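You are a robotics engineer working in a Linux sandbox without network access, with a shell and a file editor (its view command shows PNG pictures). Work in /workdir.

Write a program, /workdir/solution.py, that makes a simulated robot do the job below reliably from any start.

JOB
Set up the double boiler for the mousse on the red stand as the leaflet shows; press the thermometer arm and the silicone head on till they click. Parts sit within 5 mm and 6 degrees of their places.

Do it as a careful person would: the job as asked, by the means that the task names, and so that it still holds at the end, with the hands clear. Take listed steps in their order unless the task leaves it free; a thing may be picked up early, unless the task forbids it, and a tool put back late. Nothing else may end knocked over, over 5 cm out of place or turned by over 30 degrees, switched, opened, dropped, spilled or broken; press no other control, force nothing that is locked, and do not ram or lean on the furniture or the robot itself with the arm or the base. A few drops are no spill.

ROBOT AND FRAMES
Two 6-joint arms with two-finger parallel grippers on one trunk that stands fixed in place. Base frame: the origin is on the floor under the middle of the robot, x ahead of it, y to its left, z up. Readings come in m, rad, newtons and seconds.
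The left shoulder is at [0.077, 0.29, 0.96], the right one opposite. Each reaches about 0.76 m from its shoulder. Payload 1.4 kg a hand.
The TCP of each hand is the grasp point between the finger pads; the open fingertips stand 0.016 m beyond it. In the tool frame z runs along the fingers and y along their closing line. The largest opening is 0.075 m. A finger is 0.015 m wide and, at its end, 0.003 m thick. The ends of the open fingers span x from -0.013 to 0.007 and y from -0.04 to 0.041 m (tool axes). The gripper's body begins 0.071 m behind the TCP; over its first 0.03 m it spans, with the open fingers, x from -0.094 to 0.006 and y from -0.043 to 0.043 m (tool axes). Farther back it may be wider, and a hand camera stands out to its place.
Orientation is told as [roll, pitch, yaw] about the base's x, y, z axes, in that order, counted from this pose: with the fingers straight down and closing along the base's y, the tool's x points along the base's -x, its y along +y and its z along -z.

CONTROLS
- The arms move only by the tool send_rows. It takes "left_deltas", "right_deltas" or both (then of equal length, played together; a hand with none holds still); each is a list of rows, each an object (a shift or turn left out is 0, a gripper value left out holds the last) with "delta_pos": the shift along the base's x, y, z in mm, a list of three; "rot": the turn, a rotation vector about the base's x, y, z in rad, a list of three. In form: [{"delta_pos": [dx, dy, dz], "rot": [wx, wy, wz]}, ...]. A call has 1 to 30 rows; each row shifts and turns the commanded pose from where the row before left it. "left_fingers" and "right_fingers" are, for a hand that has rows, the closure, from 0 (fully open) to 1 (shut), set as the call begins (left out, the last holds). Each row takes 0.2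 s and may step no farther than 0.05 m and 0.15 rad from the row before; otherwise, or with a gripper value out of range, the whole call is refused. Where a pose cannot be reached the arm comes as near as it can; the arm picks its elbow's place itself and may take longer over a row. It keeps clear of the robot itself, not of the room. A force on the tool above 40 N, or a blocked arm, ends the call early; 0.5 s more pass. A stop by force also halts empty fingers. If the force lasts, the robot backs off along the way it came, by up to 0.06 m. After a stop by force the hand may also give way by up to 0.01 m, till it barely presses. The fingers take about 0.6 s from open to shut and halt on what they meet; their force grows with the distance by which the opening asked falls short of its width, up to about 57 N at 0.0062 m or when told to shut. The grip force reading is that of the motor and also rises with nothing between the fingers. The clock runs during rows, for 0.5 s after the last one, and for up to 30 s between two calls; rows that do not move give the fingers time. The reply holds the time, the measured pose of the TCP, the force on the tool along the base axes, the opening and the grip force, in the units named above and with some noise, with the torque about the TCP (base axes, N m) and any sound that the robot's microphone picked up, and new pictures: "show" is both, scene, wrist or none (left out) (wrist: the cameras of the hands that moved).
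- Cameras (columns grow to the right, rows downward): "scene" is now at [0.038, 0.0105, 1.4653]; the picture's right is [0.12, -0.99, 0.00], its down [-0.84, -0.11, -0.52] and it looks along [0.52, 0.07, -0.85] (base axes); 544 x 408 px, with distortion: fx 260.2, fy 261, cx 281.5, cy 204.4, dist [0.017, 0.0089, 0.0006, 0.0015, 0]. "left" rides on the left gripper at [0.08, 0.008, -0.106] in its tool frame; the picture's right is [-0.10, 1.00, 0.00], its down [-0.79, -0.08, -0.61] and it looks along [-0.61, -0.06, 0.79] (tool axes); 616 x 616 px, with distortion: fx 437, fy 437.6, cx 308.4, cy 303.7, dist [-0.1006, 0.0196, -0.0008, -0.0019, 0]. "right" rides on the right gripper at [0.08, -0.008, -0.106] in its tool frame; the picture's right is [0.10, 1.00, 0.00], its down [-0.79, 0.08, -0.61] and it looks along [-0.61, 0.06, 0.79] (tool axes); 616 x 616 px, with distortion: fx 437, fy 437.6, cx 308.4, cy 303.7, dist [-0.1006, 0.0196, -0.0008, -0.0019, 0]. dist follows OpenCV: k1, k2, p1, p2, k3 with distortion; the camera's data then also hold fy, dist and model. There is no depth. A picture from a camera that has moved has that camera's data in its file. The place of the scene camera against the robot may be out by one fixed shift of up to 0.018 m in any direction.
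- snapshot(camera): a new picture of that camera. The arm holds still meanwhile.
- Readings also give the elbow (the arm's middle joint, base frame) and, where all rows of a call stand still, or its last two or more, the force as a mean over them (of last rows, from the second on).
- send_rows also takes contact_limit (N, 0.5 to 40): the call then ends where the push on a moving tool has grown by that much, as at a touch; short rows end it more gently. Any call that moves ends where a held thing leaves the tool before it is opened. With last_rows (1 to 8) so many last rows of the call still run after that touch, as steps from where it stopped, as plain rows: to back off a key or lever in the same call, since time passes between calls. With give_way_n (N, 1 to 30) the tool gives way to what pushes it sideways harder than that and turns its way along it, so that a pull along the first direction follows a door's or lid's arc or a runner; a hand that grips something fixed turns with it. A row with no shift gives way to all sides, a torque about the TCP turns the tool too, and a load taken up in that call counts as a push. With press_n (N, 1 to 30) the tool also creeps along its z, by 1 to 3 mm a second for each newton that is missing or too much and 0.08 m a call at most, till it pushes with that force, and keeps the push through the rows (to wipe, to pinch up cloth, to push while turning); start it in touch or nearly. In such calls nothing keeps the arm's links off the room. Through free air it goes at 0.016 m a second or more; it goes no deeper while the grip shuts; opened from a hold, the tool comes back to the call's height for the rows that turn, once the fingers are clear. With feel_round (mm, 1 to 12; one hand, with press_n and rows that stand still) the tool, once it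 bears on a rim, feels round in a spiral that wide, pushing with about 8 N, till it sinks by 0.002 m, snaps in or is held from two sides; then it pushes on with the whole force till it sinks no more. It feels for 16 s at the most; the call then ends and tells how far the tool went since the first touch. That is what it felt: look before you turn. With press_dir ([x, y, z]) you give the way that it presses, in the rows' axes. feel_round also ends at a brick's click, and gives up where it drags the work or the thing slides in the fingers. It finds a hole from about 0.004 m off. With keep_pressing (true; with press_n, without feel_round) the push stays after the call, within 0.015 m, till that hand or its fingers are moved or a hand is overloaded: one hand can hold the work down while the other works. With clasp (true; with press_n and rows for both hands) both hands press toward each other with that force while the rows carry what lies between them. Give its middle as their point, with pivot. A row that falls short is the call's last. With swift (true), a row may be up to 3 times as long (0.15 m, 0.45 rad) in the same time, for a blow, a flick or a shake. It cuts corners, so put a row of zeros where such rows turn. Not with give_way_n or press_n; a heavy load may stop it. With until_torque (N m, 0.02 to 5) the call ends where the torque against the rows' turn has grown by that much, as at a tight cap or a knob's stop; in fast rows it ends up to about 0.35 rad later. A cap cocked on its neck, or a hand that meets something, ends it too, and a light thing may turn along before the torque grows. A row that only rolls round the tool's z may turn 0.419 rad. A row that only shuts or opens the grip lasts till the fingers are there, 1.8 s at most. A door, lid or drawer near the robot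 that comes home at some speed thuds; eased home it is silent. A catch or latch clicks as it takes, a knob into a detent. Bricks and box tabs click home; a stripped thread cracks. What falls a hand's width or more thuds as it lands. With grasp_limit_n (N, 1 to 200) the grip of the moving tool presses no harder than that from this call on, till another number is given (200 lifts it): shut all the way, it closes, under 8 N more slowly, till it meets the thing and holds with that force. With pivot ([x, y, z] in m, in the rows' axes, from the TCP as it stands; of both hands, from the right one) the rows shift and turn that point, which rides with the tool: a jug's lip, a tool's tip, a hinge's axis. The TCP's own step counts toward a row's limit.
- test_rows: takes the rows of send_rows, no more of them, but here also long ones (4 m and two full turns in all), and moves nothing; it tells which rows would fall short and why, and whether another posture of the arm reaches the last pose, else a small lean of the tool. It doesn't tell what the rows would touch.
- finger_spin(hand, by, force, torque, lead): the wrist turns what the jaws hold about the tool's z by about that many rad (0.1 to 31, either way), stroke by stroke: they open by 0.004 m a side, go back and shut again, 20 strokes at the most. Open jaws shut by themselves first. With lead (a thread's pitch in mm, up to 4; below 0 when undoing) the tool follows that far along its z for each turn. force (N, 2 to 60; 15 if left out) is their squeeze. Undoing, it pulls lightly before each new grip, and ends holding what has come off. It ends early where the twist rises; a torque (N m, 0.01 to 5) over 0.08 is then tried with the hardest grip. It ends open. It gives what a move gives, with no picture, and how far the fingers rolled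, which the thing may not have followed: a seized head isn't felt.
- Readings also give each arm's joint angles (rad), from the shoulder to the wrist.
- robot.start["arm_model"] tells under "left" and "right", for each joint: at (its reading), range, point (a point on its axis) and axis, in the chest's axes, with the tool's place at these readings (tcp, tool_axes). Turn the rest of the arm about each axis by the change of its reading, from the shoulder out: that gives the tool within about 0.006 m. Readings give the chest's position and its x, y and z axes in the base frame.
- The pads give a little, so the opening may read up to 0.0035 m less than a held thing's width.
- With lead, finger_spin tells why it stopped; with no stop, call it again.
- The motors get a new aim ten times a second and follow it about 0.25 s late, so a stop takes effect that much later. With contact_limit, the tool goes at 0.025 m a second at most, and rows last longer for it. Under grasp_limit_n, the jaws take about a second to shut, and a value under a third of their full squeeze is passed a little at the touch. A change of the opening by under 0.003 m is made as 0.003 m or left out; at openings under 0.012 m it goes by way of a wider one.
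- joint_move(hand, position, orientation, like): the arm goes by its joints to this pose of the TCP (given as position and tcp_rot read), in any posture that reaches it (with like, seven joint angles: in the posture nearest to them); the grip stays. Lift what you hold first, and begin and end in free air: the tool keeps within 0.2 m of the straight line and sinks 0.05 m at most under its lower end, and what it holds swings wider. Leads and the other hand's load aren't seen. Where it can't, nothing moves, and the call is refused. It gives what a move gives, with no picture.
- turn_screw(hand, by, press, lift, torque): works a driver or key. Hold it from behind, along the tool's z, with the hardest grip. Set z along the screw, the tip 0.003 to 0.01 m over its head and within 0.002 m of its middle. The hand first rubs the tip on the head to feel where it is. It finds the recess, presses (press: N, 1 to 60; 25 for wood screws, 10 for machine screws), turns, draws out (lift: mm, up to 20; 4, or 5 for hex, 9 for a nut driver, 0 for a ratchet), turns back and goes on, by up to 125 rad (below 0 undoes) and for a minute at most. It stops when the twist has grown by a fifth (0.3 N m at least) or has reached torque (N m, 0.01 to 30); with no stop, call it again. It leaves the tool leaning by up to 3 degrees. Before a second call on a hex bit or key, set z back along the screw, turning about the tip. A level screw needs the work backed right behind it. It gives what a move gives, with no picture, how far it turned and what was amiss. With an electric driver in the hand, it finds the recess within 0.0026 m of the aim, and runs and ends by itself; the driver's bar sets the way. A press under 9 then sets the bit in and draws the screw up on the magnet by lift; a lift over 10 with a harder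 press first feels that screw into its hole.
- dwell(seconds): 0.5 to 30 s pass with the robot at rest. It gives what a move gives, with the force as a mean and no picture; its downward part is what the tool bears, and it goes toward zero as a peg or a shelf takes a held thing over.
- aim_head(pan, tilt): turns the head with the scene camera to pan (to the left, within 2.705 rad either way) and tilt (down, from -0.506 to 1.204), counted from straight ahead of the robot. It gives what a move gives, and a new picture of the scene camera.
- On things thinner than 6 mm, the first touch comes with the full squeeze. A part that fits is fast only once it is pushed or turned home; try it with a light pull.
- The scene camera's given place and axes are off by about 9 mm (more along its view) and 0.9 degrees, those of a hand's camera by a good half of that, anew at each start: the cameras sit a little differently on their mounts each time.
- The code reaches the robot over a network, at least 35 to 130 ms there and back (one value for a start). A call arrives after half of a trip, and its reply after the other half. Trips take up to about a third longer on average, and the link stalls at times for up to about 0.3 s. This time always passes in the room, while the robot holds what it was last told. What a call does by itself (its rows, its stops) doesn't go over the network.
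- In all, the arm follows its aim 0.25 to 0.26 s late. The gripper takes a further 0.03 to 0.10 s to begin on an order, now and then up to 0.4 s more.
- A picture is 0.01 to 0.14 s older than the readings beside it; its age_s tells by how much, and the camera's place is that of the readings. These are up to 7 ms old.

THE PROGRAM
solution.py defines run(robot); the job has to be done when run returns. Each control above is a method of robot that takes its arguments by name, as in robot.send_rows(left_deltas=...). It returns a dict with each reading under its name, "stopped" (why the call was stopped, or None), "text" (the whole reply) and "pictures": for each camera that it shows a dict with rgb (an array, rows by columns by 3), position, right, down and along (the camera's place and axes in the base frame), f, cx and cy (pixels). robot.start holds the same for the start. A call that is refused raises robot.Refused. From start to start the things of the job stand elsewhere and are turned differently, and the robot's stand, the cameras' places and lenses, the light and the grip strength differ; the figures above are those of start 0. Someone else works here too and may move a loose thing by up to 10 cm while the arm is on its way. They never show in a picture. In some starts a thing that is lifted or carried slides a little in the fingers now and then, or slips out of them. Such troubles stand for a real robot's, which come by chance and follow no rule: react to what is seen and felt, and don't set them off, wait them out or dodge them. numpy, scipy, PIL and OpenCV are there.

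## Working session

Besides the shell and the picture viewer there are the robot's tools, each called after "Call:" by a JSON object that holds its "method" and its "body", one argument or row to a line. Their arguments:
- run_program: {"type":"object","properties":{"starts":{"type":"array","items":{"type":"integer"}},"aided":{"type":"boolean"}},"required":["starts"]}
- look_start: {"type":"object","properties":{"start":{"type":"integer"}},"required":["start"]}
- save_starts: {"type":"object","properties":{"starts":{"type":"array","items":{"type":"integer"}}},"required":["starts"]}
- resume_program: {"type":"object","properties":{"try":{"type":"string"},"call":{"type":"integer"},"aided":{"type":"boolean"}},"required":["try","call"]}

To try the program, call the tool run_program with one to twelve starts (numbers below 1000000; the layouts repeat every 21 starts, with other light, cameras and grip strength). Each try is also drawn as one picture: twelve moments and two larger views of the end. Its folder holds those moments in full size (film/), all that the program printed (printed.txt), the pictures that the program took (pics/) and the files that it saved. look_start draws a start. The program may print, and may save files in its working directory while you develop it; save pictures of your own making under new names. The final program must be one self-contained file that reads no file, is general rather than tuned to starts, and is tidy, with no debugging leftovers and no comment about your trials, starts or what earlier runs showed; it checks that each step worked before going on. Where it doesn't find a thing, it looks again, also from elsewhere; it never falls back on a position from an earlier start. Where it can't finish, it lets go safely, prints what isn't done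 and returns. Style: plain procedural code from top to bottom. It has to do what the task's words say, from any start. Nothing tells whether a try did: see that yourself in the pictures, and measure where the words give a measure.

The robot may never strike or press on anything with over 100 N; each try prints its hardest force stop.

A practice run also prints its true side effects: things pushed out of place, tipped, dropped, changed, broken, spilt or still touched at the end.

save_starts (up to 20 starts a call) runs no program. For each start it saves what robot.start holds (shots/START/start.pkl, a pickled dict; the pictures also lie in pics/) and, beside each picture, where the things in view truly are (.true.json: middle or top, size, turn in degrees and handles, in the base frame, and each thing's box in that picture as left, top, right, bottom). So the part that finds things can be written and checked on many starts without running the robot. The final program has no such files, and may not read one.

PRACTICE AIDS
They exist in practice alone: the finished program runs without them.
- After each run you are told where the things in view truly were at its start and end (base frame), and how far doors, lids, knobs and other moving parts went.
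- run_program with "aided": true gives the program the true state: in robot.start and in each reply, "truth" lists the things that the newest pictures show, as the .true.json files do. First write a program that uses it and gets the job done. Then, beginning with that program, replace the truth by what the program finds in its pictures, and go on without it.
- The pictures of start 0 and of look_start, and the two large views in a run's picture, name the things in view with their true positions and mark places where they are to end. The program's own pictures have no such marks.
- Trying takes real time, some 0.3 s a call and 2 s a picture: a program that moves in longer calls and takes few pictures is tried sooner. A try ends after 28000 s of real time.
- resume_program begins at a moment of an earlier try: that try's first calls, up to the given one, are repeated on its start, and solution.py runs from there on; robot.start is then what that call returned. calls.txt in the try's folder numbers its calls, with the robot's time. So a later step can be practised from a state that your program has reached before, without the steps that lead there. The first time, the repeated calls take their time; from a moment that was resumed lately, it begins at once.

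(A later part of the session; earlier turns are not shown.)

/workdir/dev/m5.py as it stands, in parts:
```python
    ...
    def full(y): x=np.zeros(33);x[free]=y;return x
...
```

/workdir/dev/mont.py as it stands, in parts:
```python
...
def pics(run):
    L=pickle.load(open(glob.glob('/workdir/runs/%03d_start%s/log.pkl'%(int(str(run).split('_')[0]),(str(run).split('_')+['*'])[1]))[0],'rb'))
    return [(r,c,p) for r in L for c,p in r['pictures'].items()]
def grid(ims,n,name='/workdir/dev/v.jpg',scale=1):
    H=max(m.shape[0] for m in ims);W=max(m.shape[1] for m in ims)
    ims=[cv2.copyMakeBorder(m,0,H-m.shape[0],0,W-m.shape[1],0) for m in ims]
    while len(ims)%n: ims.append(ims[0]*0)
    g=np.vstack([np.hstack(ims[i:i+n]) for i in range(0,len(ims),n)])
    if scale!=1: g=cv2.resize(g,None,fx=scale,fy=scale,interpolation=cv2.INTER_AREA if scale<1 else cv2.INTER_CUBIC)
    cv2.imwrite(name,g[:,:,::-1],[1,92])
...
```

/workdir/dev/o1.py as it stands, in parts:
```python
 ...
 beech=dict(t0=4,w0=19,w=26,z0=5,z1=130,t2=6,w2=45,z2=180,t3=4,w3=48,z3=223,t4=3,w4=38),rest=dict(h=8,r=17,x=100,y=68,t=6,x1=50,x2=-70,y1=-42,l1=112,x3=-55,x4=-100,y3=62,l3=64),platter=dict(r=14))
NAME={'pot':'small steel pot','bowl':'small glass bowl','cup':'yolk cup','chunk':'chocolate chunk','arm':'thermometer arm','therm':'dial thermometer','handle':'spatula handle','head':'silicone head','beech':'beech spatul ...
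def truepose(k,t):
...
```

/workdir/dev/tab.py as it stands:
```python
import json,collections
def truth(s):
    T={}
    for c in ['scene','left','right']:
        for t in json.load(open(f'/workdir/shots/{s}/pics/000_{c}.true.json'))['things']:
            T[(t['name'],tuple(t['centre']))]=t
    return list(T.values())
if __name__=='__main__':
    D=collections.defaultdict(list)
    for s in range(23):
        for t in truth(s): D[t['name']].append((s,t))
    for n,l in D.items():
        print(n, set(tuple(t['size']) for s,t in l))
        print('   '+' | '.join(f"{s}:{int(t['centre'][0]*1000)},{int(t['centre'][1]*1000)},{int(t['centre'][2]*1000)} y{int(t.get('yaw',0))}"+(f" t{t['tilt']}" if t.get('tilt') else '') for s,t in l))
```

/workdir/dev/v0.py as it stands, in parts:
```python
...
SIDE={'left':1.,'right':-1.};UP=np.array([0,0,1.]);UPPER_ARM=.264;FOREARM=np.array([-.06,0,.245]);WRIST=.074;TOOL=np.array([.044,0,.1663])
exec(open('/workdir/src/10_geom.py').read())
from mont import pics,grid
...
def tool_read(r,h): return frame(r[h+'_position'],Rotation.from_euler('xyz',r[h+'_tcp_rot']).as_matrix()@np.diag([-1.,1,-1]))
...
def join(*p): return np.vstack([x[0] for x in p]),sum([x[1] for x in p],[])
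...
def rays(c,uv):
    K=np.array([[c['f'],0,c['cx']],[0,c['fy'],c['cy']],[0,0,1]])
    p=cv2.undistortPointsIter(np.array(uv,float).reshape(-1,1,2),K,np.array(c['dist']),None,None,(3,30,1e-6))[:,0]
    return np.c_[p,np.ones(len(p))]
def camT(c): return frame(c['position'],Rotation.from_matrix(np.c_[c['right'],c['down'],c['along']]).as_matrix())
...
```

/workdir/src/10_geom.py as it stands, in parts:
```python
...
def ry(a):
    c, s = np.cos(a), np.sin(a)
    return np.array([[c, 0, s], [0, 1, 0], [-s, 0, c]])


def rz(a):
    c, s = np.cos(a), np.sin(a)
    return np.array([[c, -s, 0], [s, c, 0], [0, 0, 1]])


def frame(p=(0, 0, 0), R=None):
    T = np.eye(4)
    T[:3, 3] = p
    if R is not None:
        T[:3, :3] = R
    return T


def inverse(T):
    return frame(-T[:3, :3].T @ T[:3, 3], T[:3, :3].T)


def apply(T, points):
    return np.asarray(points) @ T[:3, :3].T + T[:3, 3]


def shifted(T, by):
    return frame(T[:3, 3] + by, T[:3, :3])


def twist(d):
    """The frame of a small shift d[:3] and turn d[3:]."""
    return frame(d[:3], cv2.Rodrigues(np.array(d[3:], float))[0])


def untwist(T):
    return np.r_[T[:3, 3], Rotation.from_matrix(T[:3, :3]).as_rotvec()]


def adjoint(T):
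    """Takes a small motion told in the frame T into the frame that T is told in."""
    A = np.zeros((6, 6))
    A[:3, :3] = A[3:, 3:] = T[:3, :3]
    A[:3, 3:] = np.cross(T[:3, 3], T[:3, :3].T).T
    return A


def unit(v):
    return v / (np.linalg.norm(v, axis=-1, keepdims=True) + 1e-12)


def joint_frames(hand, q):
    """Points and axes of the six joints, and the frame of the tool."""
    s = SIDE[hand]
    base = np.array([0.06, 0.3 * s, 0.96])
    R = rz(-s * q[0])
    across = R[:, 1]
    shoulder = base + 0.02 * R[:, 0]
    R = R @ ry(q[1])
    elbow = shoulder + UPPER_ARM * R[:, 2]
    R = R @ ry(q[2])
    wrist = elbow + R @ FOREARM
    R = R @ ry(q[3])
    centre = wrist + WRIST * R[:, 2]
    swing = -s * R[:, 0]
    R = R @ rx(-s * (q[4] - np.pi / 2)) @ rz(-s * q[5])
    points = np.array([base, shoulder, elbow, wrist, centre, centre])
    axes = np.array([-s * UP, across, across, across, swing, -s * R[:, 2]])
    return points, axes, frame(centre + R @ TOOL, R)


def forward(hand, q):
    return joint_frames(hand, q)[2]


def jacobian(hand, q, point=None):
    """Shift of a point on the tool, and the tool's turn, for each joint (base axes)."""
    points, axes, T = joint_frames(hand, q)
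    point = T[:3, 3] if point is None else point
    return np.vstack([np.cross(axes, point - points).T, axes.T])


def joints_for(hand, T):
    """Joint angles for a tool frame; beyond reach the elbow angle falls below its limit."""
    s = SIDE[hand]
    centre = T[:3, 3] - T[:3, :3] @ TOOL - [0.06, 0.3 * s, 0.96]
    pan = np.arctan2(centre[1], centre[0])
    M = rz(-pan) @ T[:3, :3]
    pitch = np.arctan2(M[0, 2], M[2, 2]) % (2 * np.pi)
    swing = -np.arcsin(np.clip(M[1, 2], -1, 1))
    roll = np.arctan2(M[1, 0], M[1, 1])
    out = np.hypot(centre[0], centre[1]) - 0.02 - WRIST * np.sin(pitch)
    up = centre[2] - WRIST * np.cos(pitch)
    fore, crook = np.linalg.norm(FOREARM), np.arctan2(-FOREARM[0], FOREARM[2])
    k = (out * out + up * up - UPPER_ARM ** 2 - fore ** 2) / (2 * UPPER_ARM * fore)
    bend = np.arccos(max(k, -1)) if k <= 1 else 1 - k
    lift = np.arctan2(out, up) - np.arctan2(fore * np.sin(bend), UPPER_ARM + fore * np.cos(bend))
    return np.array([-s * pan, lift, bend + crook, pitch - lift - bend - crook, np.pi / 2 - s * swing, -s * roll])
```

View /workdir/dev/v.jpg

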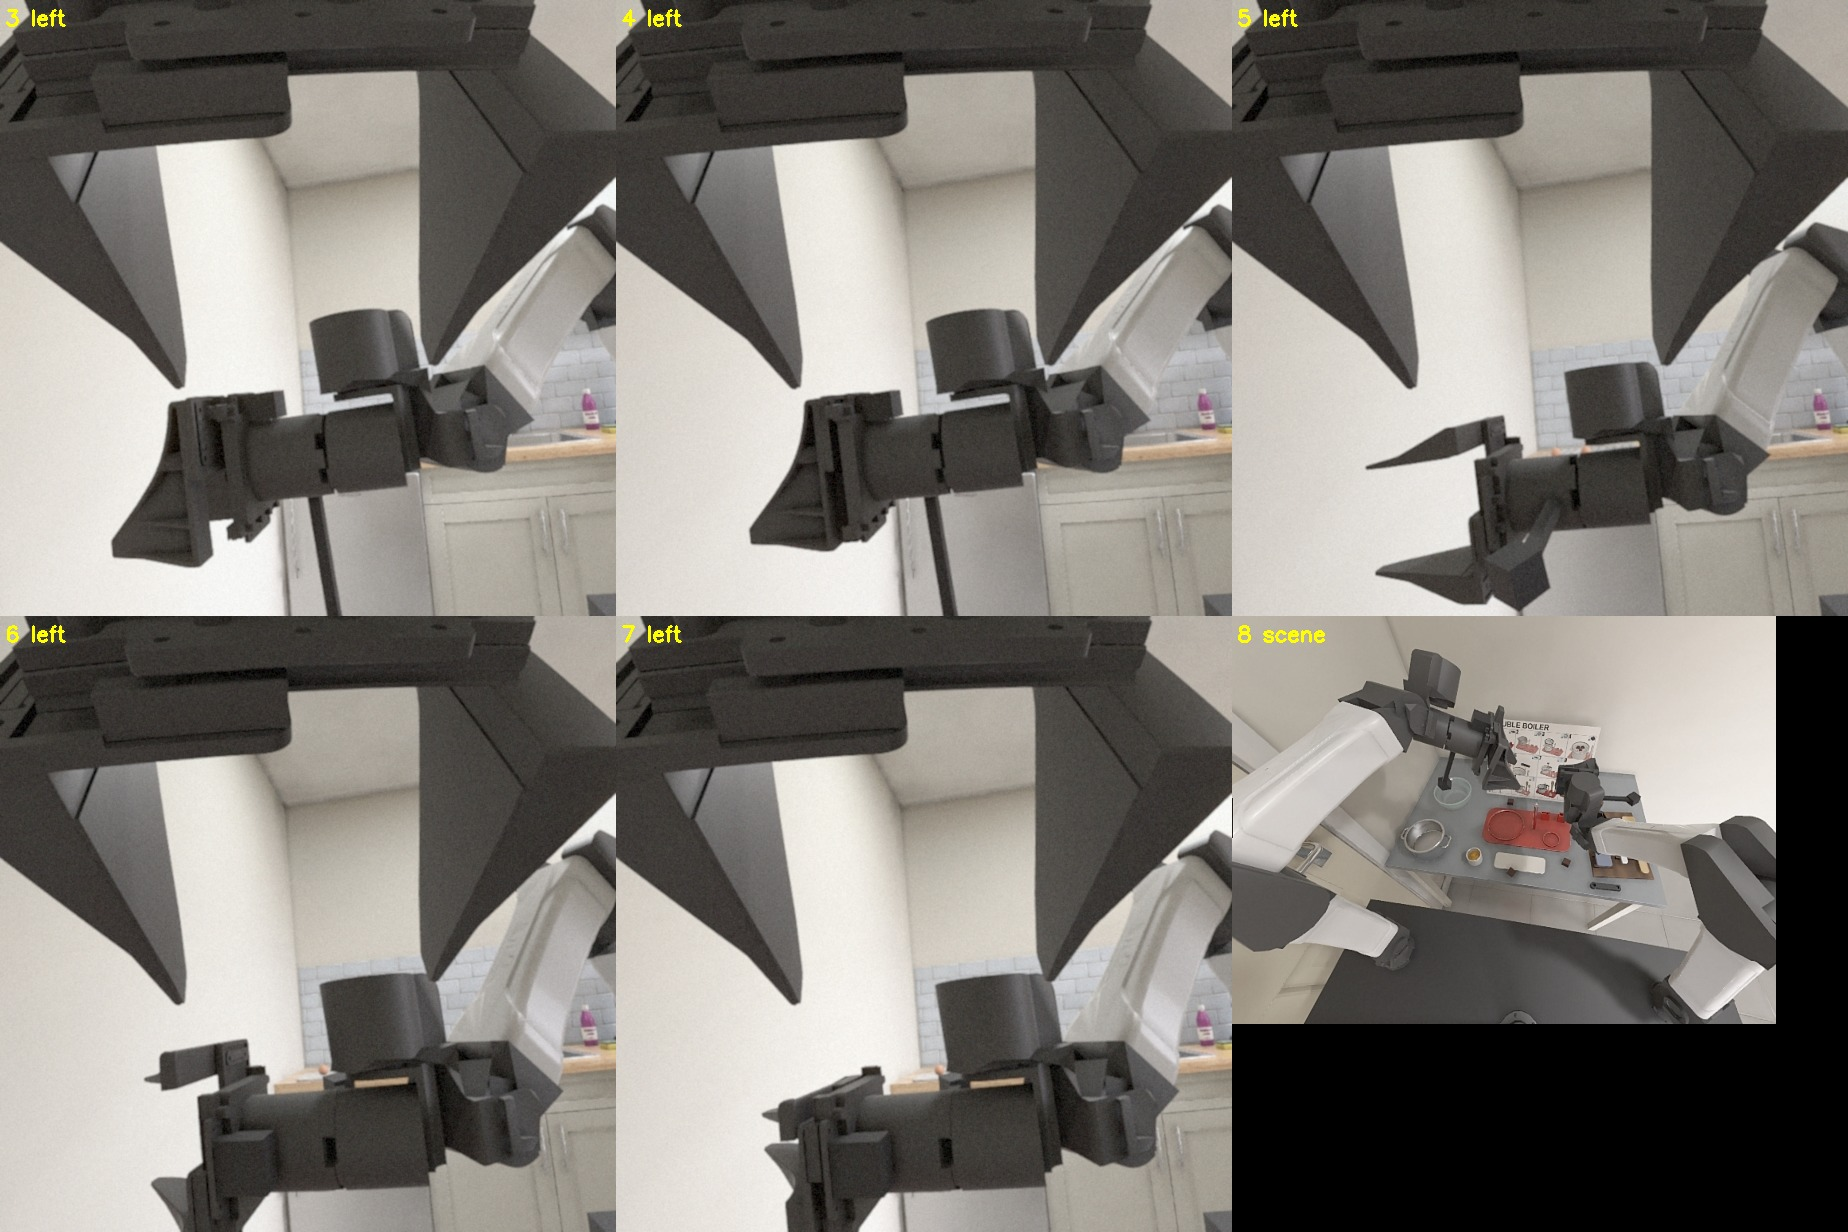

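```bash
cd /workdir/dev; cat > a2.py <<'E'
from v0 import *
L=pickle.load(open('/workdir/runs/010_start3/log.pkl','rb'))
np.set_printoptions(precision=1)
c=L[-1]['pictures']['scene'];T=camT(c)
for uv in [(140,283),(260,297),(410,315),(125,295),(73,405)]:
    d=T[:3,:3]@rays(c,[uv])[0];print(uv,[((T[:3,3]+d*(z-T[2,3])/d[2])*1000).round() for z in(.893,)])
for uv in [(153,248),(435,290),(403,157),(212,142)]:
    d=T[:3,:3]@rays(c,[uv])[0];print(uv,[((T[:3,3]+d*(z-T[2,3])/d[2])*1000).round() for z in(.74,)])
def tau(r,h):
    q=joints_for(h,tool_read(r,h));return q,-jacobian(h,q).T@np.r_[r.get(h+'_mean force',r[h+'_contact_force']) if 0 else r[h+'_contact_force'],r[h+'_wrist_torque']]
for h in SIDE:
  for tags in ['A','B','CD']:
    R=[r for r in L if r.get('tag') and r['tag'] in tags];q=np.array([tau(r,h)[0] for r in R]);t=np.array([tau(r,h)[1] for r in R]);e=np.array([r['paths'][h][-1] for r in R])-q
    print(h,tags,[f'{np.polyfit(e[:,j],t[:,j],1)[0]:.1f} b{np.polyfit(e[:,j],t[:,j],1)[1]:.2f} s{np.std(t[:,j]-np.polyval(np.polyfit(e[:,j],t[:,j],1),e[:,j])):.3f}' for j in range(6)])
h='right'
for r in [r for r in L if r.get('tag')=='K'][:14]:
    q,t=tau(r,h);print(np.array(r['right_position'])*1000,r['right_contact_force'],(r['paths'][h][-1]-q)*1000,t)
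for a,r in list(zip(L,L[1:]))[3:16]:
    q0,_=tau(a,h);q,t=tau(r,h);c=r['paths'][h][-1];print((c-q0)*1000,(q-q0)*1000,t/[80,80,80,10,10,10]*1000)
E
python3 a2.py
```

```text
(140, 283) [array([134., 397., 893.])]
(260, 297) [array([145.,  83., 893.])]
(410, 315) [array([ 161., -278.,  893.])]
(125, 295) [array([103., 418., 893.])]
(73, 405) [array([-91., 401., 893.])]
(153, 248) [array([279., 516., 740.])]
(435, 290) [array([ 280., -447.,  740.])]
(403, 157) [array([ 891., -449.,  740.])]
(212, 142) [array([863., 496., 740.])]
left A ['31.0 b-0.06 s0.195', '7.8 b-0.04 s0.643', '67.4 b-0.07 s0.654', '13.4 b0.07 s0.806', '3.1 b0.02 s0.108', '5.6 b-0.01 s0.052']
left B ['8.7 b-0.04 s0.173', '10.1 b-0.02 s0.256', '51.5 b-0.09 s0.388', '1.6 b-0.00 s0.288', '-20.9 b0.02 s0.081', '-2.1 b-0.01 s0.034']
left CD ['27.7 b-0.12 s0.261', '10.4 b-0.15 s0.702', '67.7 b0.12 s0.661', '2.0 b-0.04 s0.877', '3.2 b0.02 s0.135', '4.7 b-0.01 s0.061']
right A ['37.2 b-0.05 s0.307', '32.2 b0.04 s0.469', '56.4 b0.11 s0.334', '2.7 b0.05 s0.407', '2.0 b0.03 s0.205', '3.0 b-0.01 s0.070']
right B ['-29.5 b-0.07 s0.248', '30.7 b0.03 s0.287', '38.4 b0.12 s0.332', '1.2 b0.02 s0.179', '10.6 b0.03 s0.106', '1.7 b-0.01 s0.036']
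right CD ['42.4 b0.03 s0.359', '33.3 b-0.15 s0.489', '54.3 b0.09 s0.288', '3.8 b-0.10 s0.450', '4.9 b-0.01 s0.255', '2.6 b-0.01 s0.081']
[304.5 -98.8 757.2] [-1.0, -0.2, 3.3] [-2.1 10.   3.2 -8.   1.9 -0.1] [-0.2  0.8  0.1 -0.3  0.1  0. ]
[304.5 -98.8 757.1] [1.5, 0.4, 4.7] [ -0.8  13.8   8.6 -14.1   7.6  -0.8] [ 0.2  1.6  1.2  0.1  0.1 -0. ]
[304.3 -98.8 756.5] [-0.6, -0.3, 7.1] [ -1.4  26.2  16.6 -26.6  16.4   0.6] [-0.1  1.9  0.7 -0.4  0.3  0. ]
[304.6 -99.3 756.1] [1.6, 0.9, 11.0] [  0.2  40.8  22.2 -37.1  24.8   0.3] [ 0.1  3.5  2.2 -0.   0.3 -0. ]
[304.1 -97.7 756.3] [-0.7, -3.0, 10.4] [  6.1  36.9  13.2 -77.1 -12.8  12.3] [ 0.6  2.5  0.5 -1.  -0.1  0.1]
[ 304.5 -101.1  755.9] [0.7, 2.9, 11.6] [ -5.8  45.1  30.2   3.3  63.9 -11.9] [-0.5  3.8  2.5  0.1  0.7 -0.2]
[ 305.8 -100.2  756.2] [-2.9, -1.9, 11.9] [ -4.5  34.7   9.6 -96.8  49.7   0.3] [-0.1  2.7  0.2 -1.3  0.4  0.1]
[302.  -99.1 756.3] [2.0, 1.1, 11.5] [ 4.6 46.6 35.1 15.4 -0.5  1.3] [ 0.1  3.8  2.5  0.1  0.2 -0. ]
[304.6 -99.6 755.7] [2.5, 2.5, 13.8] [  1.   53.8  29.  -52.2  35.4   2.3] [-0.2  4.6  3.3  0.3  0.5 -0.1]
[304.4 -99.6 755.2] [1.8, 2.2, 19.1] [ -0.1  67.3  36.8 -62.1  41.8   1.1] [-0.2  6.   3.7 -0.2  0.6 -0.1]
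[304.1 -99.8 754.7] [-1.0, 1.0, 21.6] [ -0.1  81.6  41.8 -73.1  50.3   1.4] [-0.5  6.2  2.9 -0.9  0.8 -0. ]
[304.5 -99.2 756.2] [1.4, 0.3, 10.6] [ -0.1  40.3  23.  -38.9  25.    1.2] [ 0.2  3.3  2.  -0.1  0.2 -0. ]
[304.9 -99.2 757.1] [0.6, 1.3, 4.6] [  1.1  16.7   8.7 -15.7   9.9   1.1] [-0.1  1.6  1.2  0.1  0.3 -0.1]
[304.6 -99.  757.6] [-0.5, -0.4, 1.4] [ 1.2  3.8  0.6 -3.5  3.   0.3] [-0.   0.3 -0.  -0.2 -0.   0. ]
[  6.1 -15.4  20.1 -26.4 -11.6  16.7] [ 6.4 -1.1  8.2 -6.1  0.6  8.6] [-3.6 -9.   5.5 13.7 25.3 -3.7]
[ 4.  31.2 21.1 26.6  7.5 15.4] [ 2.2 18.5  5.6  5.9  4.3  5.6] [  5.1  15.6  14.3  60.2 -13.4   3.3]
[ -4.4  27.1 -23.1  30.1   7.1 -11.8] [-2.5 12.2 -0.1  9.5 -1.3 -2.5] [ -1.2  -1.6 -16.8 -55.9 -11.5  -0.7]
[ -7.9 -14.2  23.5  14.4   9.3  -9.9] [-2.9 -1.8  5.9  2.2  6.8 -0.3] [ -2.5   2.1  11.7  46.9  21.5 -10.3]
[ -8.1  27.   23.2  17.9 -10.9  -8.6] [-2.4 10.3 15.9 -1.4 -3.5 -0.6] [  1.7  13.1   9.9  42.5 -10.5  -4.5]
[ -6.5 -31.6 -21.8  18.4  10.  -10.5] [-2.1 -7.9 -4.5  5.1  3.3 -0.4] [ -4.5 -12.3 -10.4 -39.   16.5  -5.8]
[ 7.1 24.  10.9 20.8 -7.7  7.9] [ 6.4  9.1  3.6  0.3 -0.4  1.5] [-6.2  6.5  6.4 29.2 11.9 -7. ]
[  4.3  21.6  13.5 -27.7   9.4  17.3] [  1.4   7.    0.4 -12.1   4.9   6. ] [  4.6  17.9  15.   52.7 -16.6  12. ]
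[  5.3 -24.1   9.9  20.9  15.1  -9.6] [ 2.7 -3.2  0.8  0.1  9.  -1.4] [  0.4  -5.2   9.   37.9  20.8 -16. ]
[ -5.2  29.8 -10.   20.    9.2  11.7] [-2.7 13.9  1.2  1.8  3.   4.3] [  3.7   7.5  -3.3  -6.3 -17.9  12.5]
[ -3.6 -34.4 -18.7  26.4  10.8 -13.2] [ -2.4 -13.9  -2.7   9.    0.4  -3.6] [ -0.3 -16.2 -10.8 -38.5  14.4  -8.4]
[  3.5  16.7  12.8 -21.7 -10.  -17.1] [ 4.6  2.3  4.  -6.9 -1.2 -8.8] [ 1.2 15.5 15.9 54.8 -6.5 -0.1]
[  4.8  15.  -22.  -24.   11.5  -6.8] [-0.4  0.4 -4.3 -3.5  2.  -0.6] [  8.7   0.8 -12.3 -48.3 -36.8   9.6]
```

```bash
cd /workdir
cd dev; python3 m5.py | grep -A2 play | cut -c1-200; python3 - <<'E'
from tab import truth
import numpy as np
for s in range(21):
    T={t['name']:t for t in truth(s)};S=np.array(T['pot stand']['centre'])
    f=lambda n:(((np.array(T[n]['centre'])-S)[:2]*1000).round().astype(int).tolist(),int(T[n].get('yaw',0))) if n in T else None
    print(s,(S[:2]*1000).round(),'leaf',f('double boiler leaflet'),'pot',f('small steel pot'),'bowl',f('small glass bowl'),'lever',f('door lever'),'door',f('door'),'rest',f('utensil rest'))
print([t for t in truth(1) if 'door' in t['name']])
E
python3 - <<'E'
import sys;sys.path.insert(0,'/workdir/dev')
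from mont import *
P=pics(5);Q=pics('8_3');print(len(P))
grid([np.ascontiguousarray(p['rgb'][::-1,::-1]) for r,c,p in P[3:5]+[Q[i] for i in (5,9,14,30,36,42)]],4,scale=.7)
E
```

```text
8_3 left +play 25 rms [0.9 0.6 0.6 2.7 2.7 1.8] 
   off [-2.6  4.2 -7.6  5.9 -1.4] tool [ -8.6  -2.    5.   -8.7 -10.1  21.8] sag [  0.3   1.5   2.6 -18.5   1. ] 
   dir [-3.1 -1.2  0.3  0.1 -1.8 -1.4] gplay [0.5 2.2 1.7 5.5]
8_3 right off 25 rms [0.9 1.  0.8 1.7 1.2 1.7]
8_3 right +sag 25 rms [0.8 1.  0.7 1.8 1.5 1.9]
8_3 right +play 25 rms [0.6 0.8 0.6 2.  1.3 1.4] 
   off [  0.8   5.4 -41.   37.4  25. ] tool [-0.3  0.4  6.5 -5.6  0.1  2. ] sag [ 0.3  6.4  3.6  3.4 -1. ] 
   dir [-2.6 -1.2  0.   0.2 -0.7 -1. ] gplay [ 0.6  0.6  2.5 -5.3]
8_7 left off 25 rms [1.1 1.1 0.9 1.7 4.4 3.5]
8_7 left +sag 25 rms [0.9 1.  0.9 2.3 4.8 4.2]
8_7 left +play 25 rms [0.7 1.3 0.6 1.9 3.9 2.6] 
   off [-13.8  11.5 -60.5  27.6  -7.4] tool [  4.9  -2.9  -4.8   5.9  -9.2 -19.7] sag [  0.5   9.3   0.8 -20.6   0.5] 
   dir [-2.1 -1.3  0.9  0.4 -1.7 -2.3] gplay [1.2 0.  2.  2.5]
8_7 right off 25 rms [0.9 0.6 1.1 2.1 2.8 3. ]
8_7 right +sag 25 rms [0.6 1.  0.7 4.  5.4 4. ]
8_7 right +play 25 rms [1.6 1.4 0.9 3.7 4.7 3.3] 
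   off [ 20.3 -40.3   2.7 -38.3  30.9] tool [  8.6  -1.7  -1.7  13.7 -14.9 -17.1] sag [1.8 4.4 2.4 4.  0. ] 
   dir [-1.2  1.  -2.2 -4.3 -1.1  0.6] gplay [-4.4 -2.   2.8  0.2]
8_16 left off 25 rms [0.6 0.6 0.8 2.4 2.5 4.2]
8_16 left +sag 25 rms [0.9 0.7 0.4 2.9 2.3 4.4]
8_16 left +play 25 rms [1.2 0.8 0.8 1.7 4.2 1.8] 
   off [ 19.1 -48.3   7.6 -45.7   4.5] tool [  3.5  -0.6  -3.6 -14.3   1.4  39.8] sag [ 3.7  4.5 11.6  5.4 -0.5] 
   dir [-3.1 -0.7 -0.8 -0.4 -1.8 -1.2] gplay [-5.1 -3.8  3.9 -2.3]
8_16 right off 25 rms [1.3 0.9 1.5 1.6 2.4 2.8]
8_16 right +sag 25 rms [1.1 1.  1.1 2.6 2.8 3.3]
8_16 right +play 25 rms [1.1 0.7 0.9 2.3 2.6 2.1] 
   off [-19.9  30.6 -36.6  59.4  -6.7] tool [  0.1  -5.4   4.9  -2.5   3.1 -71.9] sag [ -0.4   1.5   9.7 -32.5  -0.2] 
   dir [-2.2 -1.3 -0.  -0.4 -0.4 -1.3] gplay [ 2.6  2.7  4.7 -1.2]
0 [584.  36.] leaf None pot ([-140, 313], 135) bowl ([126, 336], -86) lever None door None rest ([-24, -365], -94)
1 [466. -52.] leaf None pot ([-102, 355], 79) bowl ([116, 316], -170) lever ([-327, 524], 0) door None rest ([-51, -341], -84)
2 [472. -23.] leaf None pot ([-151, 362], 77) bowl ([247, 370], -140) lever ([-333, 545], 0) door None rest ([-44, -311], -91)
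3 [523.  42.] leaf None pot ([-123, 351], -95) bowl ([100, 320], -90) lever None door None rest ([-14, -332], -84)
4 [480.  68.] leaf None pot ([-111, 383], -39) bowl ([117, 345], -6) lever None door None rest ([46, -312], -91)
5 [549.  37.] leaf None pot ([-139, 406], -177) bowl ([105, 355], -56) lever ([-360, 535], 0) door None rest ([-78, -316], -91)
6 [603. 102.] leaf None pot ([-163, 338], 33) bowl ([91, 334], -5) lever ([-364, 520], 0) door None rest ([-85, -318], -90)
7 [477.  28.] leaf ([250, 22], -90) pot ([-153, 419], -74) bowl ([164, 353], -177) lever None door None rest ([-63, -323], -89)
8 [472. -18.] leaf ([219, -36], -88) pot ([-84, 333], -93) bowl ([193, 312], 87) lever ([-333, 490], 0) door None rest ([-63, -386], -92)
9 [521.  50.] leaf None pot ([-95, 318], -86) bowl ([84, 317], -96) lever None door None rest ([55, -352], -93)
10 [565.  39.] leaf None pot ([-147, 386], 176) bowl ([71, 373], -1) lever None door None rest ([-93, -329], -87)
11 [483.  -8.] leaf None pot ([-121, 353], -90) bowl ([107, 345], -142) lever ([-344, 530], 0) door None rest ([-16, -322], -89)
12 [587. -17.] leaf None pot ([-132, 339], -88) bowl ([47, 343], -94) lever ([-348, 489], 0) door None rest ([-23, -348], -93)
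13 [477.  76.] leaf None pot ([-96, 365], -89) bowl ([200, 346], 10) lever ([-338, 546], 0) door None rest ([-14, -308], -91)
14 [560.  85.] leaf None pot ([-140, 404], -44) bowl ([137, 355], -127) lever None door None rest ([-80, -307], -93)
15 [488. 102.] leaf ([231, -14], -89) pot ([-135, 334], 59) bowl ([122, 349], -148) lever None door None rest ([-41, -352], -92)
16 [423. 142.] leaf ([254, 8], -90) pot ([-129, 390], 50) bowl ([130, 318], 94) lever None door None rest ([-18, -341], -85)
17 [544. -18.] leaf None pot ([-66, 322], 177) bowl ([152, 380], 171) lever None door None rest ([18, -325], -90)
18 [447. 129.] leaf ([230, -29], -90) pot ([-130, 324], 178) bowl ([117, 300], 25) lever None door None rest ([-81, -357], -90)
19 [525.  42.] leaf None pot ([-124, 347], -135) bowl ([141, 322], -87) lever None door None rest ([-42, -312], -90)
20 [521.  91.] leaf None pot ([-120, 304], -99) bowl ([148, 311], -12) lever None door None rest ([-8, -329], -88)
[{'name': 'door lever', 'centre': [0.139, 0.472, 1.021], 'handles': [[0.108, 0.394, 1.022]], 'moves': 'turns', 'axis': [0.0, -1.0, 0.0], 'pivot': [0.178, 0.452, 1.02], 'now': -0.0, 'shut_open': [0.0, 40.0]}]
13
```

View /workdir/dev/v.jpg

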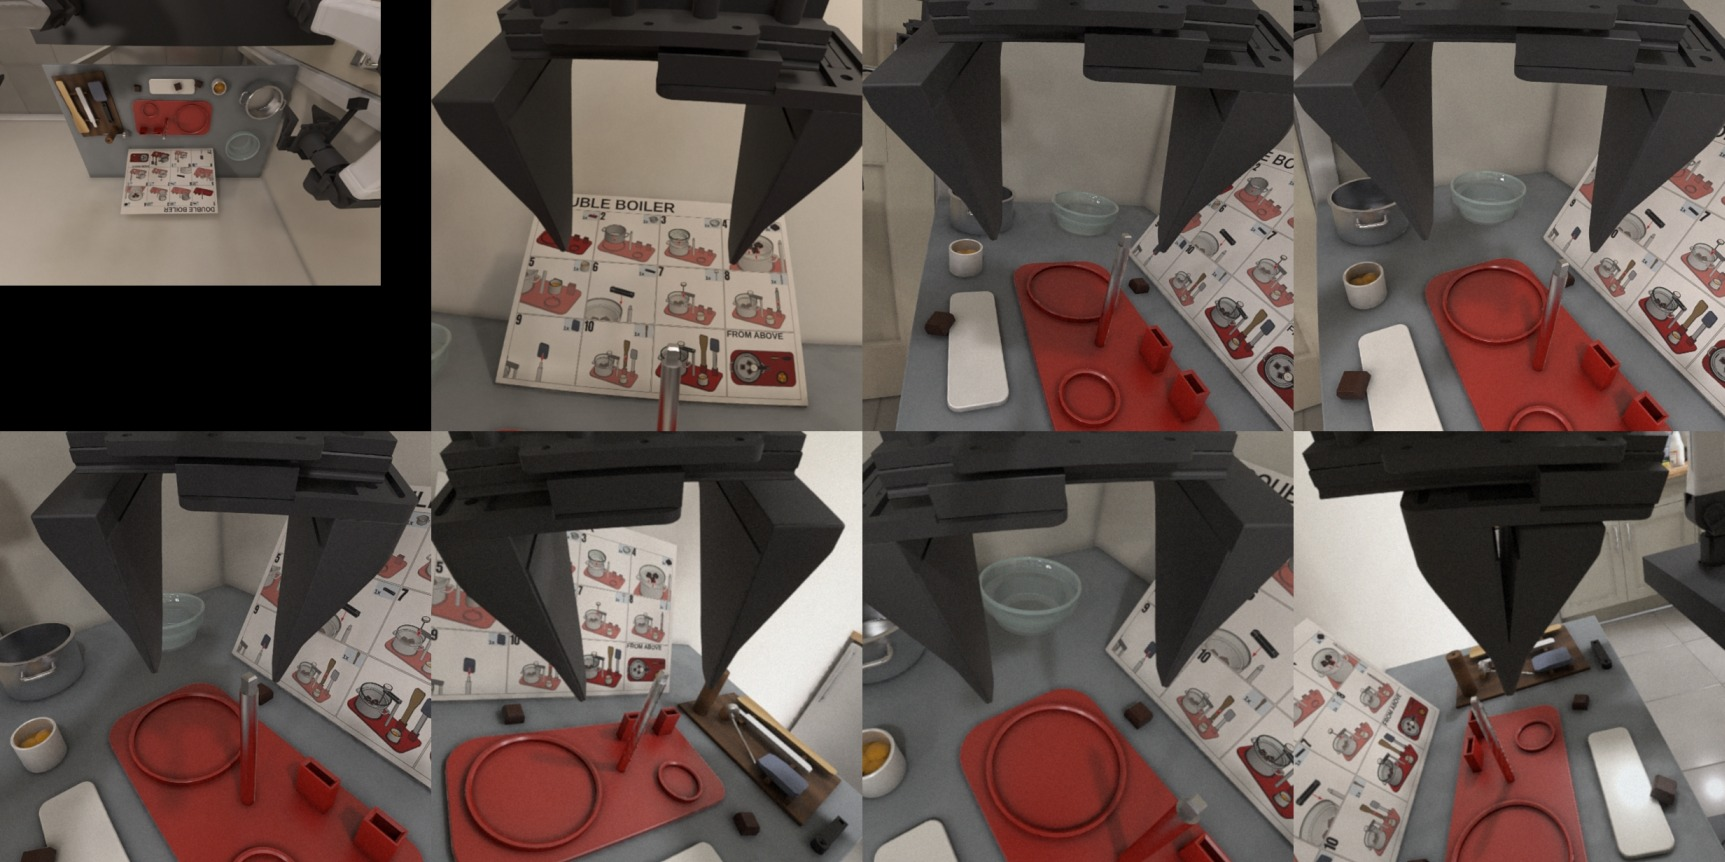

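```bash
cd /workdir/src; cat > 00_head.py <<'E'
"""Sets up the double boiler on the red stand as the leaflet shows.

The outlines of the known parts are fitted to the pictures. One Kalman filter keeps the
places of all things together with the errors of the arms and cameras. Each part is picked
up, seen again in the fingers, brought over its place, put in and checked.
Frames are 4 x 4 matrices in metres; shapes are written in millimetres.
"""
from types import SimpleNamespace

import cv2
import numpy as np
from scipy.sparse.csgraph import dijkstra
from scipy.spatial import ConvexHull
from scipy.spatial.transform import Rotation

X, Y, UP = np.eye(3)
TABLE = 0.74
SIDE = {"left": 1.0, "right": -1.0}
OTHER = {"left": "right", "right": "left"}

# The arm: link lengths, joint ranges, stiffness (N m / rad) and the lead that overcomes friction (rad).
UPPER_ARM, WRIST = 0.264, 0.074
FOREARM = np.array([-0.06, 0, 0.245])
TOOL = np.array([0.044, 0, 0.1663])
LOWEST = np.array([-1.3, -0.7, 0.42, -1.48, 0.1, -2.0])
HIGHEST = np.array([1.5, 1.95, 2.7, 1.49, 3.04, 2.0])
LINK_MASS = np.array([1.47, 0.98, 0.47, 0.40, 0.75])
STIFFNESS = np.array([80.0, 80, 80, 10, 10, 10])
FRICTION = np.array([5, 20, 16, 16, 10, 11]) / 1000
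OPEN = 0.075

# Sections of a finger: z, front x, back x, inner y, outer y (mm, y from the pad).
FINGER = np.array([(-70, 5.5, -88, 5, 23), (-45, 5.4, -62.3, 3.55, 20.94), (-12.54, 5.23, -29.59, 0.83, 7.55),
                   (1.68, 5.16, -19, 0.46, 5.06), (14.52, 5.1, -5.65, 0.12, 2.81)])


class Setback(Exception):
    """A step did not work out."""


E
python3 - <<'E'
s=open('10_geom.py').read()
i=s.index('def joints_for')
s=s[:i]+'''def joints_for(hand, T):
    """Joint angles for one or many tool frames; beyond reach the elbow angle falls below its range."""
    s = SIDE[hand]
    R = T[..., :3, :3]
    x, y, z = np.moveaxis(T[..., :3, 3] - R @ TOOL - [0.06, 0.3 * s, 0.96], -1, 0)
    pan = np.arctan2(y, x)
    cos, sin = np.cos(pan)[..., None], np.sin(pan)[..., None]
    ahead, across = cos * R[..., 0, :] + sin * R[..., 1, :], cos * R[..., 1, :] - sin * R[..., 0, :]
    pitch = np.arctan2(ahead[..., 2], R[..., 2, 2]) % (2 * np.pi)
    swing = -np.arcsin(np.clip(across[..., 2], -1, 1))
    roll = np.arctan2(across[..., 0], across[..., 1])
    out, up = np.hypot(x, y) - 0.02 - WRIST * np.sin(pitch), z - WRIST * np.cos(pitch)
    fore, crook = np.linalg.norm(FOREARM), np.arctan2(-FOREARM[0], FOREARM[2])
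    k = (out * out + up * up - UPPER_ARM ** 2 - fore ** 2) / (2 * UPPER_ARM * fore)
    bend = np.arccos(np.clip(k, -1, 1)) - np.maximum(k - 1, 0)
    lift = np.arctan2(out, up) - np.arctan2(fore * np.sin(bend), UPPER_ARM + fore * np.cos(bend))
    return np.stack([-s * pan, lift, bend + crook, pitch - lift - bend - crook, np.pi / 2 - s * swing, -s * roll], -1)


'''
s=s.replace('''def joint_frames(''','''def turn_onto(a, b):
    """The least turn that takes the direction a to the direction b."""
    axis = np.cross(a, b)
    return cv2.Rodrigues(unit(axis) * np.arctan2(np.linalg.norm(axis), a @ b))[0]


def turned(T, R, about):
    return frame(about + R @ (T[:3, 3] - about), R @ T[:3, :3])


def joint_frames(''',1)
open('10_geom.py','w').write(s)
E
cat > 20_shapes.py <<'E'
# ---------------------------------------------------------------- shapes of the things

def loft(rings, hides=True, spacing=2.0, crease=0.6):
    """A surface through rings of points: samples of its edges, and its hull for telling what it hides.

    A sample holds its place, its direction, the normals of its two faces, whether it is sharp, and its length.
    """
    rings = np.array(rings, float) / 1000
    V = np.concatenate([0 * rings[:1] + rings[0].mean(0), rings, 0 * rings[:1] + rings[-1].mean(0)])
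    W = np.roll(V, -1, 1)
    N = unit(np.cross(W[1:] - V[:-1], V[1:] - W[:-1]) * 1e6)
    a, b, n1, n2 = [np.vstack([around.reshape(-1, 3), along.reshape(-1, 3)]) for around, along in
                    [(V[1:-1], V[1:-2]), (W[1:-1], V[2:-1]), (N[:-1], N[1:-1]), (N[1:], np.roll(N, 1, 1)[1:-1])]]
    length = np.linalg.norm(b - a, axis=1)
    n = np.maximum(1, (1000 * length / spacing + 0.377).astype(int))
    i = np.repeat(np.arange(len(n)), n)
    share = (np.arange(len(i)) - (np.cumsum(n) - n)[i] + 0.5) / n[i]
    sharp = (n1 * n2).sum(1) < np.cos(crease)
    edges = np.c_[a[i] + (b - a)[i] * share[:, None], np.c_[unit(b - a), n1, n2, sharp, length / n][i]]
    corners = rings[:, ::max(1, rings.shape[1] // 24)].reshape(-1, 3)
    return edges, [np.unique(ConvexHull(corners).equations.round(5), axis=0)] if hides else []


def lathe(profile, x=0, y=0, n=48, **options):
    a = np.arange(n) * 2 * np.pi / n
    return loft([np.c_[x + r * np.cos(a), y + r * np.sin(a), z + 0 * a] for r, z in profile], **options)


def block(profile, x=0, y=0, **options):
    corners = [(1, 1), (-1, 1), (-1, -1), (1, -1)]
    return loft([[(x + a * u / 2, y + b * v / 2, z) for a, b in corners] for u, v, z in profile], **options)


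def plate(u, v, height, radii):
    corners = [(1, 1), (-1, 1), (-1, -1), (1, -1)]
    return loft([[(a * (u / 2 - r) + (r - inset) * np.cos(t), b * (v / 2 - r) + (r - inset) * np.sin(t), z)
                  for i, ((a, b), r) in enumerate(zip(corners, radii)) for t in np.linspace(i, i + 1, 8) * np.pi / 2]
                 for inset, z in [(1, 0), (0, 1), (0, height - 1), (1, height)]], spacing=4, crease=1)


def pot_handle(side):
    half = [(22, 61)] + [(11 + 11 * np.cos(a), 77 + 11 * np.sin(a)) for a in np.linspace(0, np.pi / 2, 5)]
    path = side * np.array(half + [(-x, y) for x, y in half[::-1]])
    a = np.arange(12) * np.pi / 6
    return loft([np.c_[x - 2.6 * dy * np.cos(a), y + 2.6 * dx * np.cos(a), 56 + 2.6 * np.sin(a)]
                 for (x, y), (dx, dy) in zip(path, unit(np.gradient(path, axis=0)))], hides=False, crease=3)


def above(piece, z, hides=True):
    """Only those edges of a piece that lie above z."""
    return piece[0][piece[0][:, 2] > z / 1000], piece[1] if hides else []


def box(u, v, bottom, top, x=0, y=0, corner=0, wall=1e4, lean=0):
    """A solid to keep clear of: its frame, then its half sizes, corner radius, wall and padding."""
    middle = np.array([x, y, (bottom + top) / 2]) / 1000
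    return frame(middle, ry(lean)), np.array([u / 2, v / 2, (top - bottom) / 2, corner, wall, 0]) / 1000


def drum(r, bottom, top, x=0, y=0, wall=1e4):
    return box(2 * r, 2 * r, bottom, top, x, y, r, wall)


def grips(centre, closing, down, past, width, cost=0.0, pitches=range(-40, 51, 5), best=15):
    """Ways to pinch a thing from above, for both senses of the closing line and many leans of the tool.

    The fingertips end `past` mm below the centre.
    """
    found = []
    centre, down = np.array(centre) / 1000, np.array(down, float)
    for y in (closing, -closing):
        for pitch in pitches:
            R = np.c_[np.cross(y, down), y, down] @ ry(-np.radians(pitch))
            pad = np.array([-0.3 * past, 0, 16 - past]) / 1000
            tips = (np.array([[0.005, 0, 0.016], [-0.005, 0, 0.016]]) - pad) @ R.T @ down
            tool = frame(centre - R @ pad + (past / 1000 - tips.max()) * down, R)
            found.append(SimpleNamespace(tool=tool, centre=centre, width=width / 1000,
                                         cost=cost + ((pitch - best) / 50) ** 2))
    return found


def kind(pieces, solids=(), **facts):
    """What is known of a sort of thing.

    turns: how often it looks alike in a full turn; rests: the turns about its y in which it can lie;
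    lead: how deep it goes into its place; play: how far off it may be on entering; press: the push that seats it.
    """
    edges = np.vstack([piece[0] for piece in pieces])
    size = np.ptp(edges[:, :3], axis=0)
    points = edges[:1, :3]
    apart = np.full(len(edges), np.inf)
    for _ in range(70):
        apart = np.minimum(apart, np.linalg.norm(edges[:, :3] - points[-1], axis=1))
        points = np.vstack([points, edges[apart.argmax(), :3]])
    usual = dict(turns=1, rests=[0], grips=[], mass=0.02, squeeze=200, lead=0.0, play=0.001, press=2, clicks=False,
                 vessel=False, glass=False)
    return SimpleNamespace(edges=edges, hulls=sum([piece[1] for piece in pieces], []), solids=solids, points=points,
                           middle=edges[:, :3].min(0) + size / 2, radius=np.linalg.norm(size) / 2,
                           **{**usual, **facts})


def flat_grips(thickness, stations):
    """Grips on the narrow sides of a flat utensil, at stations of (z, width, cost)."""
    return sum([grips((0, 0, z), Y, X, thickness / 2 - 1, width, cost) for z, width, cost in stations], [])


def catalogue():
    stand = kind(
        [plate(170, 340, 6, [42, 42, 20.7, 20.7]),
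         above(lathe([(72.2, 6), (72.2, 13.9), (68, 13.9), (66.3, 11), (66.3, 6)], 0, 82.5, n=96), 6.1, False),
         above(lathe([(32.7, 6), (32.7, 13.9), (28.7, 13.9), (27.3, 11), (27.3, 6)], -40.8, -97.4), 6.1, False),
         above(lathe([(7, 6), (7, 149)], 0, -27.75, n=24), 6.1),
         block([(8, 8, 149), (8, 8, 160.3), (4.2, 4.2, 163)], 0, -27.75),
         above(block([(14.6, 34.7, 6), (14.6, 34.7, 49), (9.8, 29.9, 49), (6.6, 26.7, 46)], 52, -67.5), 6.1),
         above(block([(17.5, 28.7, 6), (17.5, 28.7, 49), (12.7, 23.9, 49), (9.5, 20.7, 46)], 52, -132.5), 6.1)],
        [box(170, 340, -10, 6, corner=20), drum(72.2, 0, 14, 0, 82.5, 6), drum(32.7, 0, 14, -40.8, -97.4, 5.4),
         drum(7, 0, 163, 0, -27.75), box(14.6, 34.7, 0, 49, 52, -67.5), box(17.5, 28.7, 0, 49, 52, -132.5)])
    lean = np.radians(35)
    leaflet = kind(
        [loft([np.array([(2, 210, z), (-2, 210, z), (-2, -210, z), (2, -210, z)]) @ ry(lean).T + [-3, 0, 133]
               for z in (-161, 161)], spacing=6)],
        [box(10, 420, -28, 294, lean=lean)])
    platter = kind([plate(60, 180, 8, [12.5] * 4)], [box(60, 180, -10, 8, corner=12)], turns=2)
    rest = kind(
        [block([(280, 200, 0), (280, 200, 8)], spacing=4), lathe([(17, 8), (17, 106)], 101.5, 68, n=32)],
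        [box(280, 200, -10, 8), drum(17, 0, 106, 101.5, 68), box(8, 110, 0, 20, 51, -41.5),
         box(8, 110, 0, 20, -70, -41.5), box(8, 66, 0, 20, -62, 62), box(8, 66, 0, 20, -102, 62)])
    pot = kind(
        [lathe([(57, 0), (62.3, 2.3), (64.6, 7.5), (64.6, 69)], n=72, crease=3),
         lathe([(68.5, 69), (68.5, 71), (62.2, 71), (62.2, 69)], n=72), pot_handle(1), pot_handle(-1)],
        [drum(65, 0, 71, wall=3), drum(68.5, 68, 71, wall=6), drum(62, 0, 3),
         box(50, 26, 53, 59, 0, 78), box(50, 26, 53, 59, 0, -78)],
        grips=sum([grips(rz(a) @ [64, 0, 62], rz(a)[:, 0], -UP, 14, 4, pitches=range(0, 51, 10), best=20)
                   for a in np.radians(range(-50, 51, 10))], []),
        turns=2, mass=0.3, lead=0.008, play=0.0015, press=3, vessel=True)
    bowl = kind(
        [lathe([(36, 0), (57.6, 12.5), (58.5, 36.6)], n=72, crease=3),
         lathe([(58.5, 36.6), (71.3, 41.3), (72.2, 62.4)], n=72, crease=3),
         lathe([(76.3, 62.4), (76.3, 66), (71.6, 66), (71.6, 62.4)], n=72)],
        [drum(45, 0, 4), drum(59, 4, 40, wall=5), drum(72, 37, 43, wall=17), drum(74, 40, 66, wall=4)],
        grips=grips((73, 0, 58), X, -UP, 10, 4, pitches=range(0, 66, 5), best=20),
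        turns=24, mass=0.25, lead=0.038, play=0.0015, press=3, vessel=True, glass=True)
    cup = kind(
        [lathe([(23, 0), (25.1, 0.9), (26, 3), (26, 42), (22.8, 42), (22.8, 30)], crease=1)], [drum(26, 0, 42)],
        grips=grips((0, 0, 29), Y, -UP, 13, 52, pitches=range(-20, 51, 5), best=20),
        turns=24, mass=0.08, squeeze=20, lead=0.008, vessel=True)
    chunk = kind(
        [block([(26, 26, 0), (26, 26, 5), (20.8, 20.8, 15.2)], spacing=1.5)], [box(26, 26, 0, 6), box(23, 23, 0, 15)],
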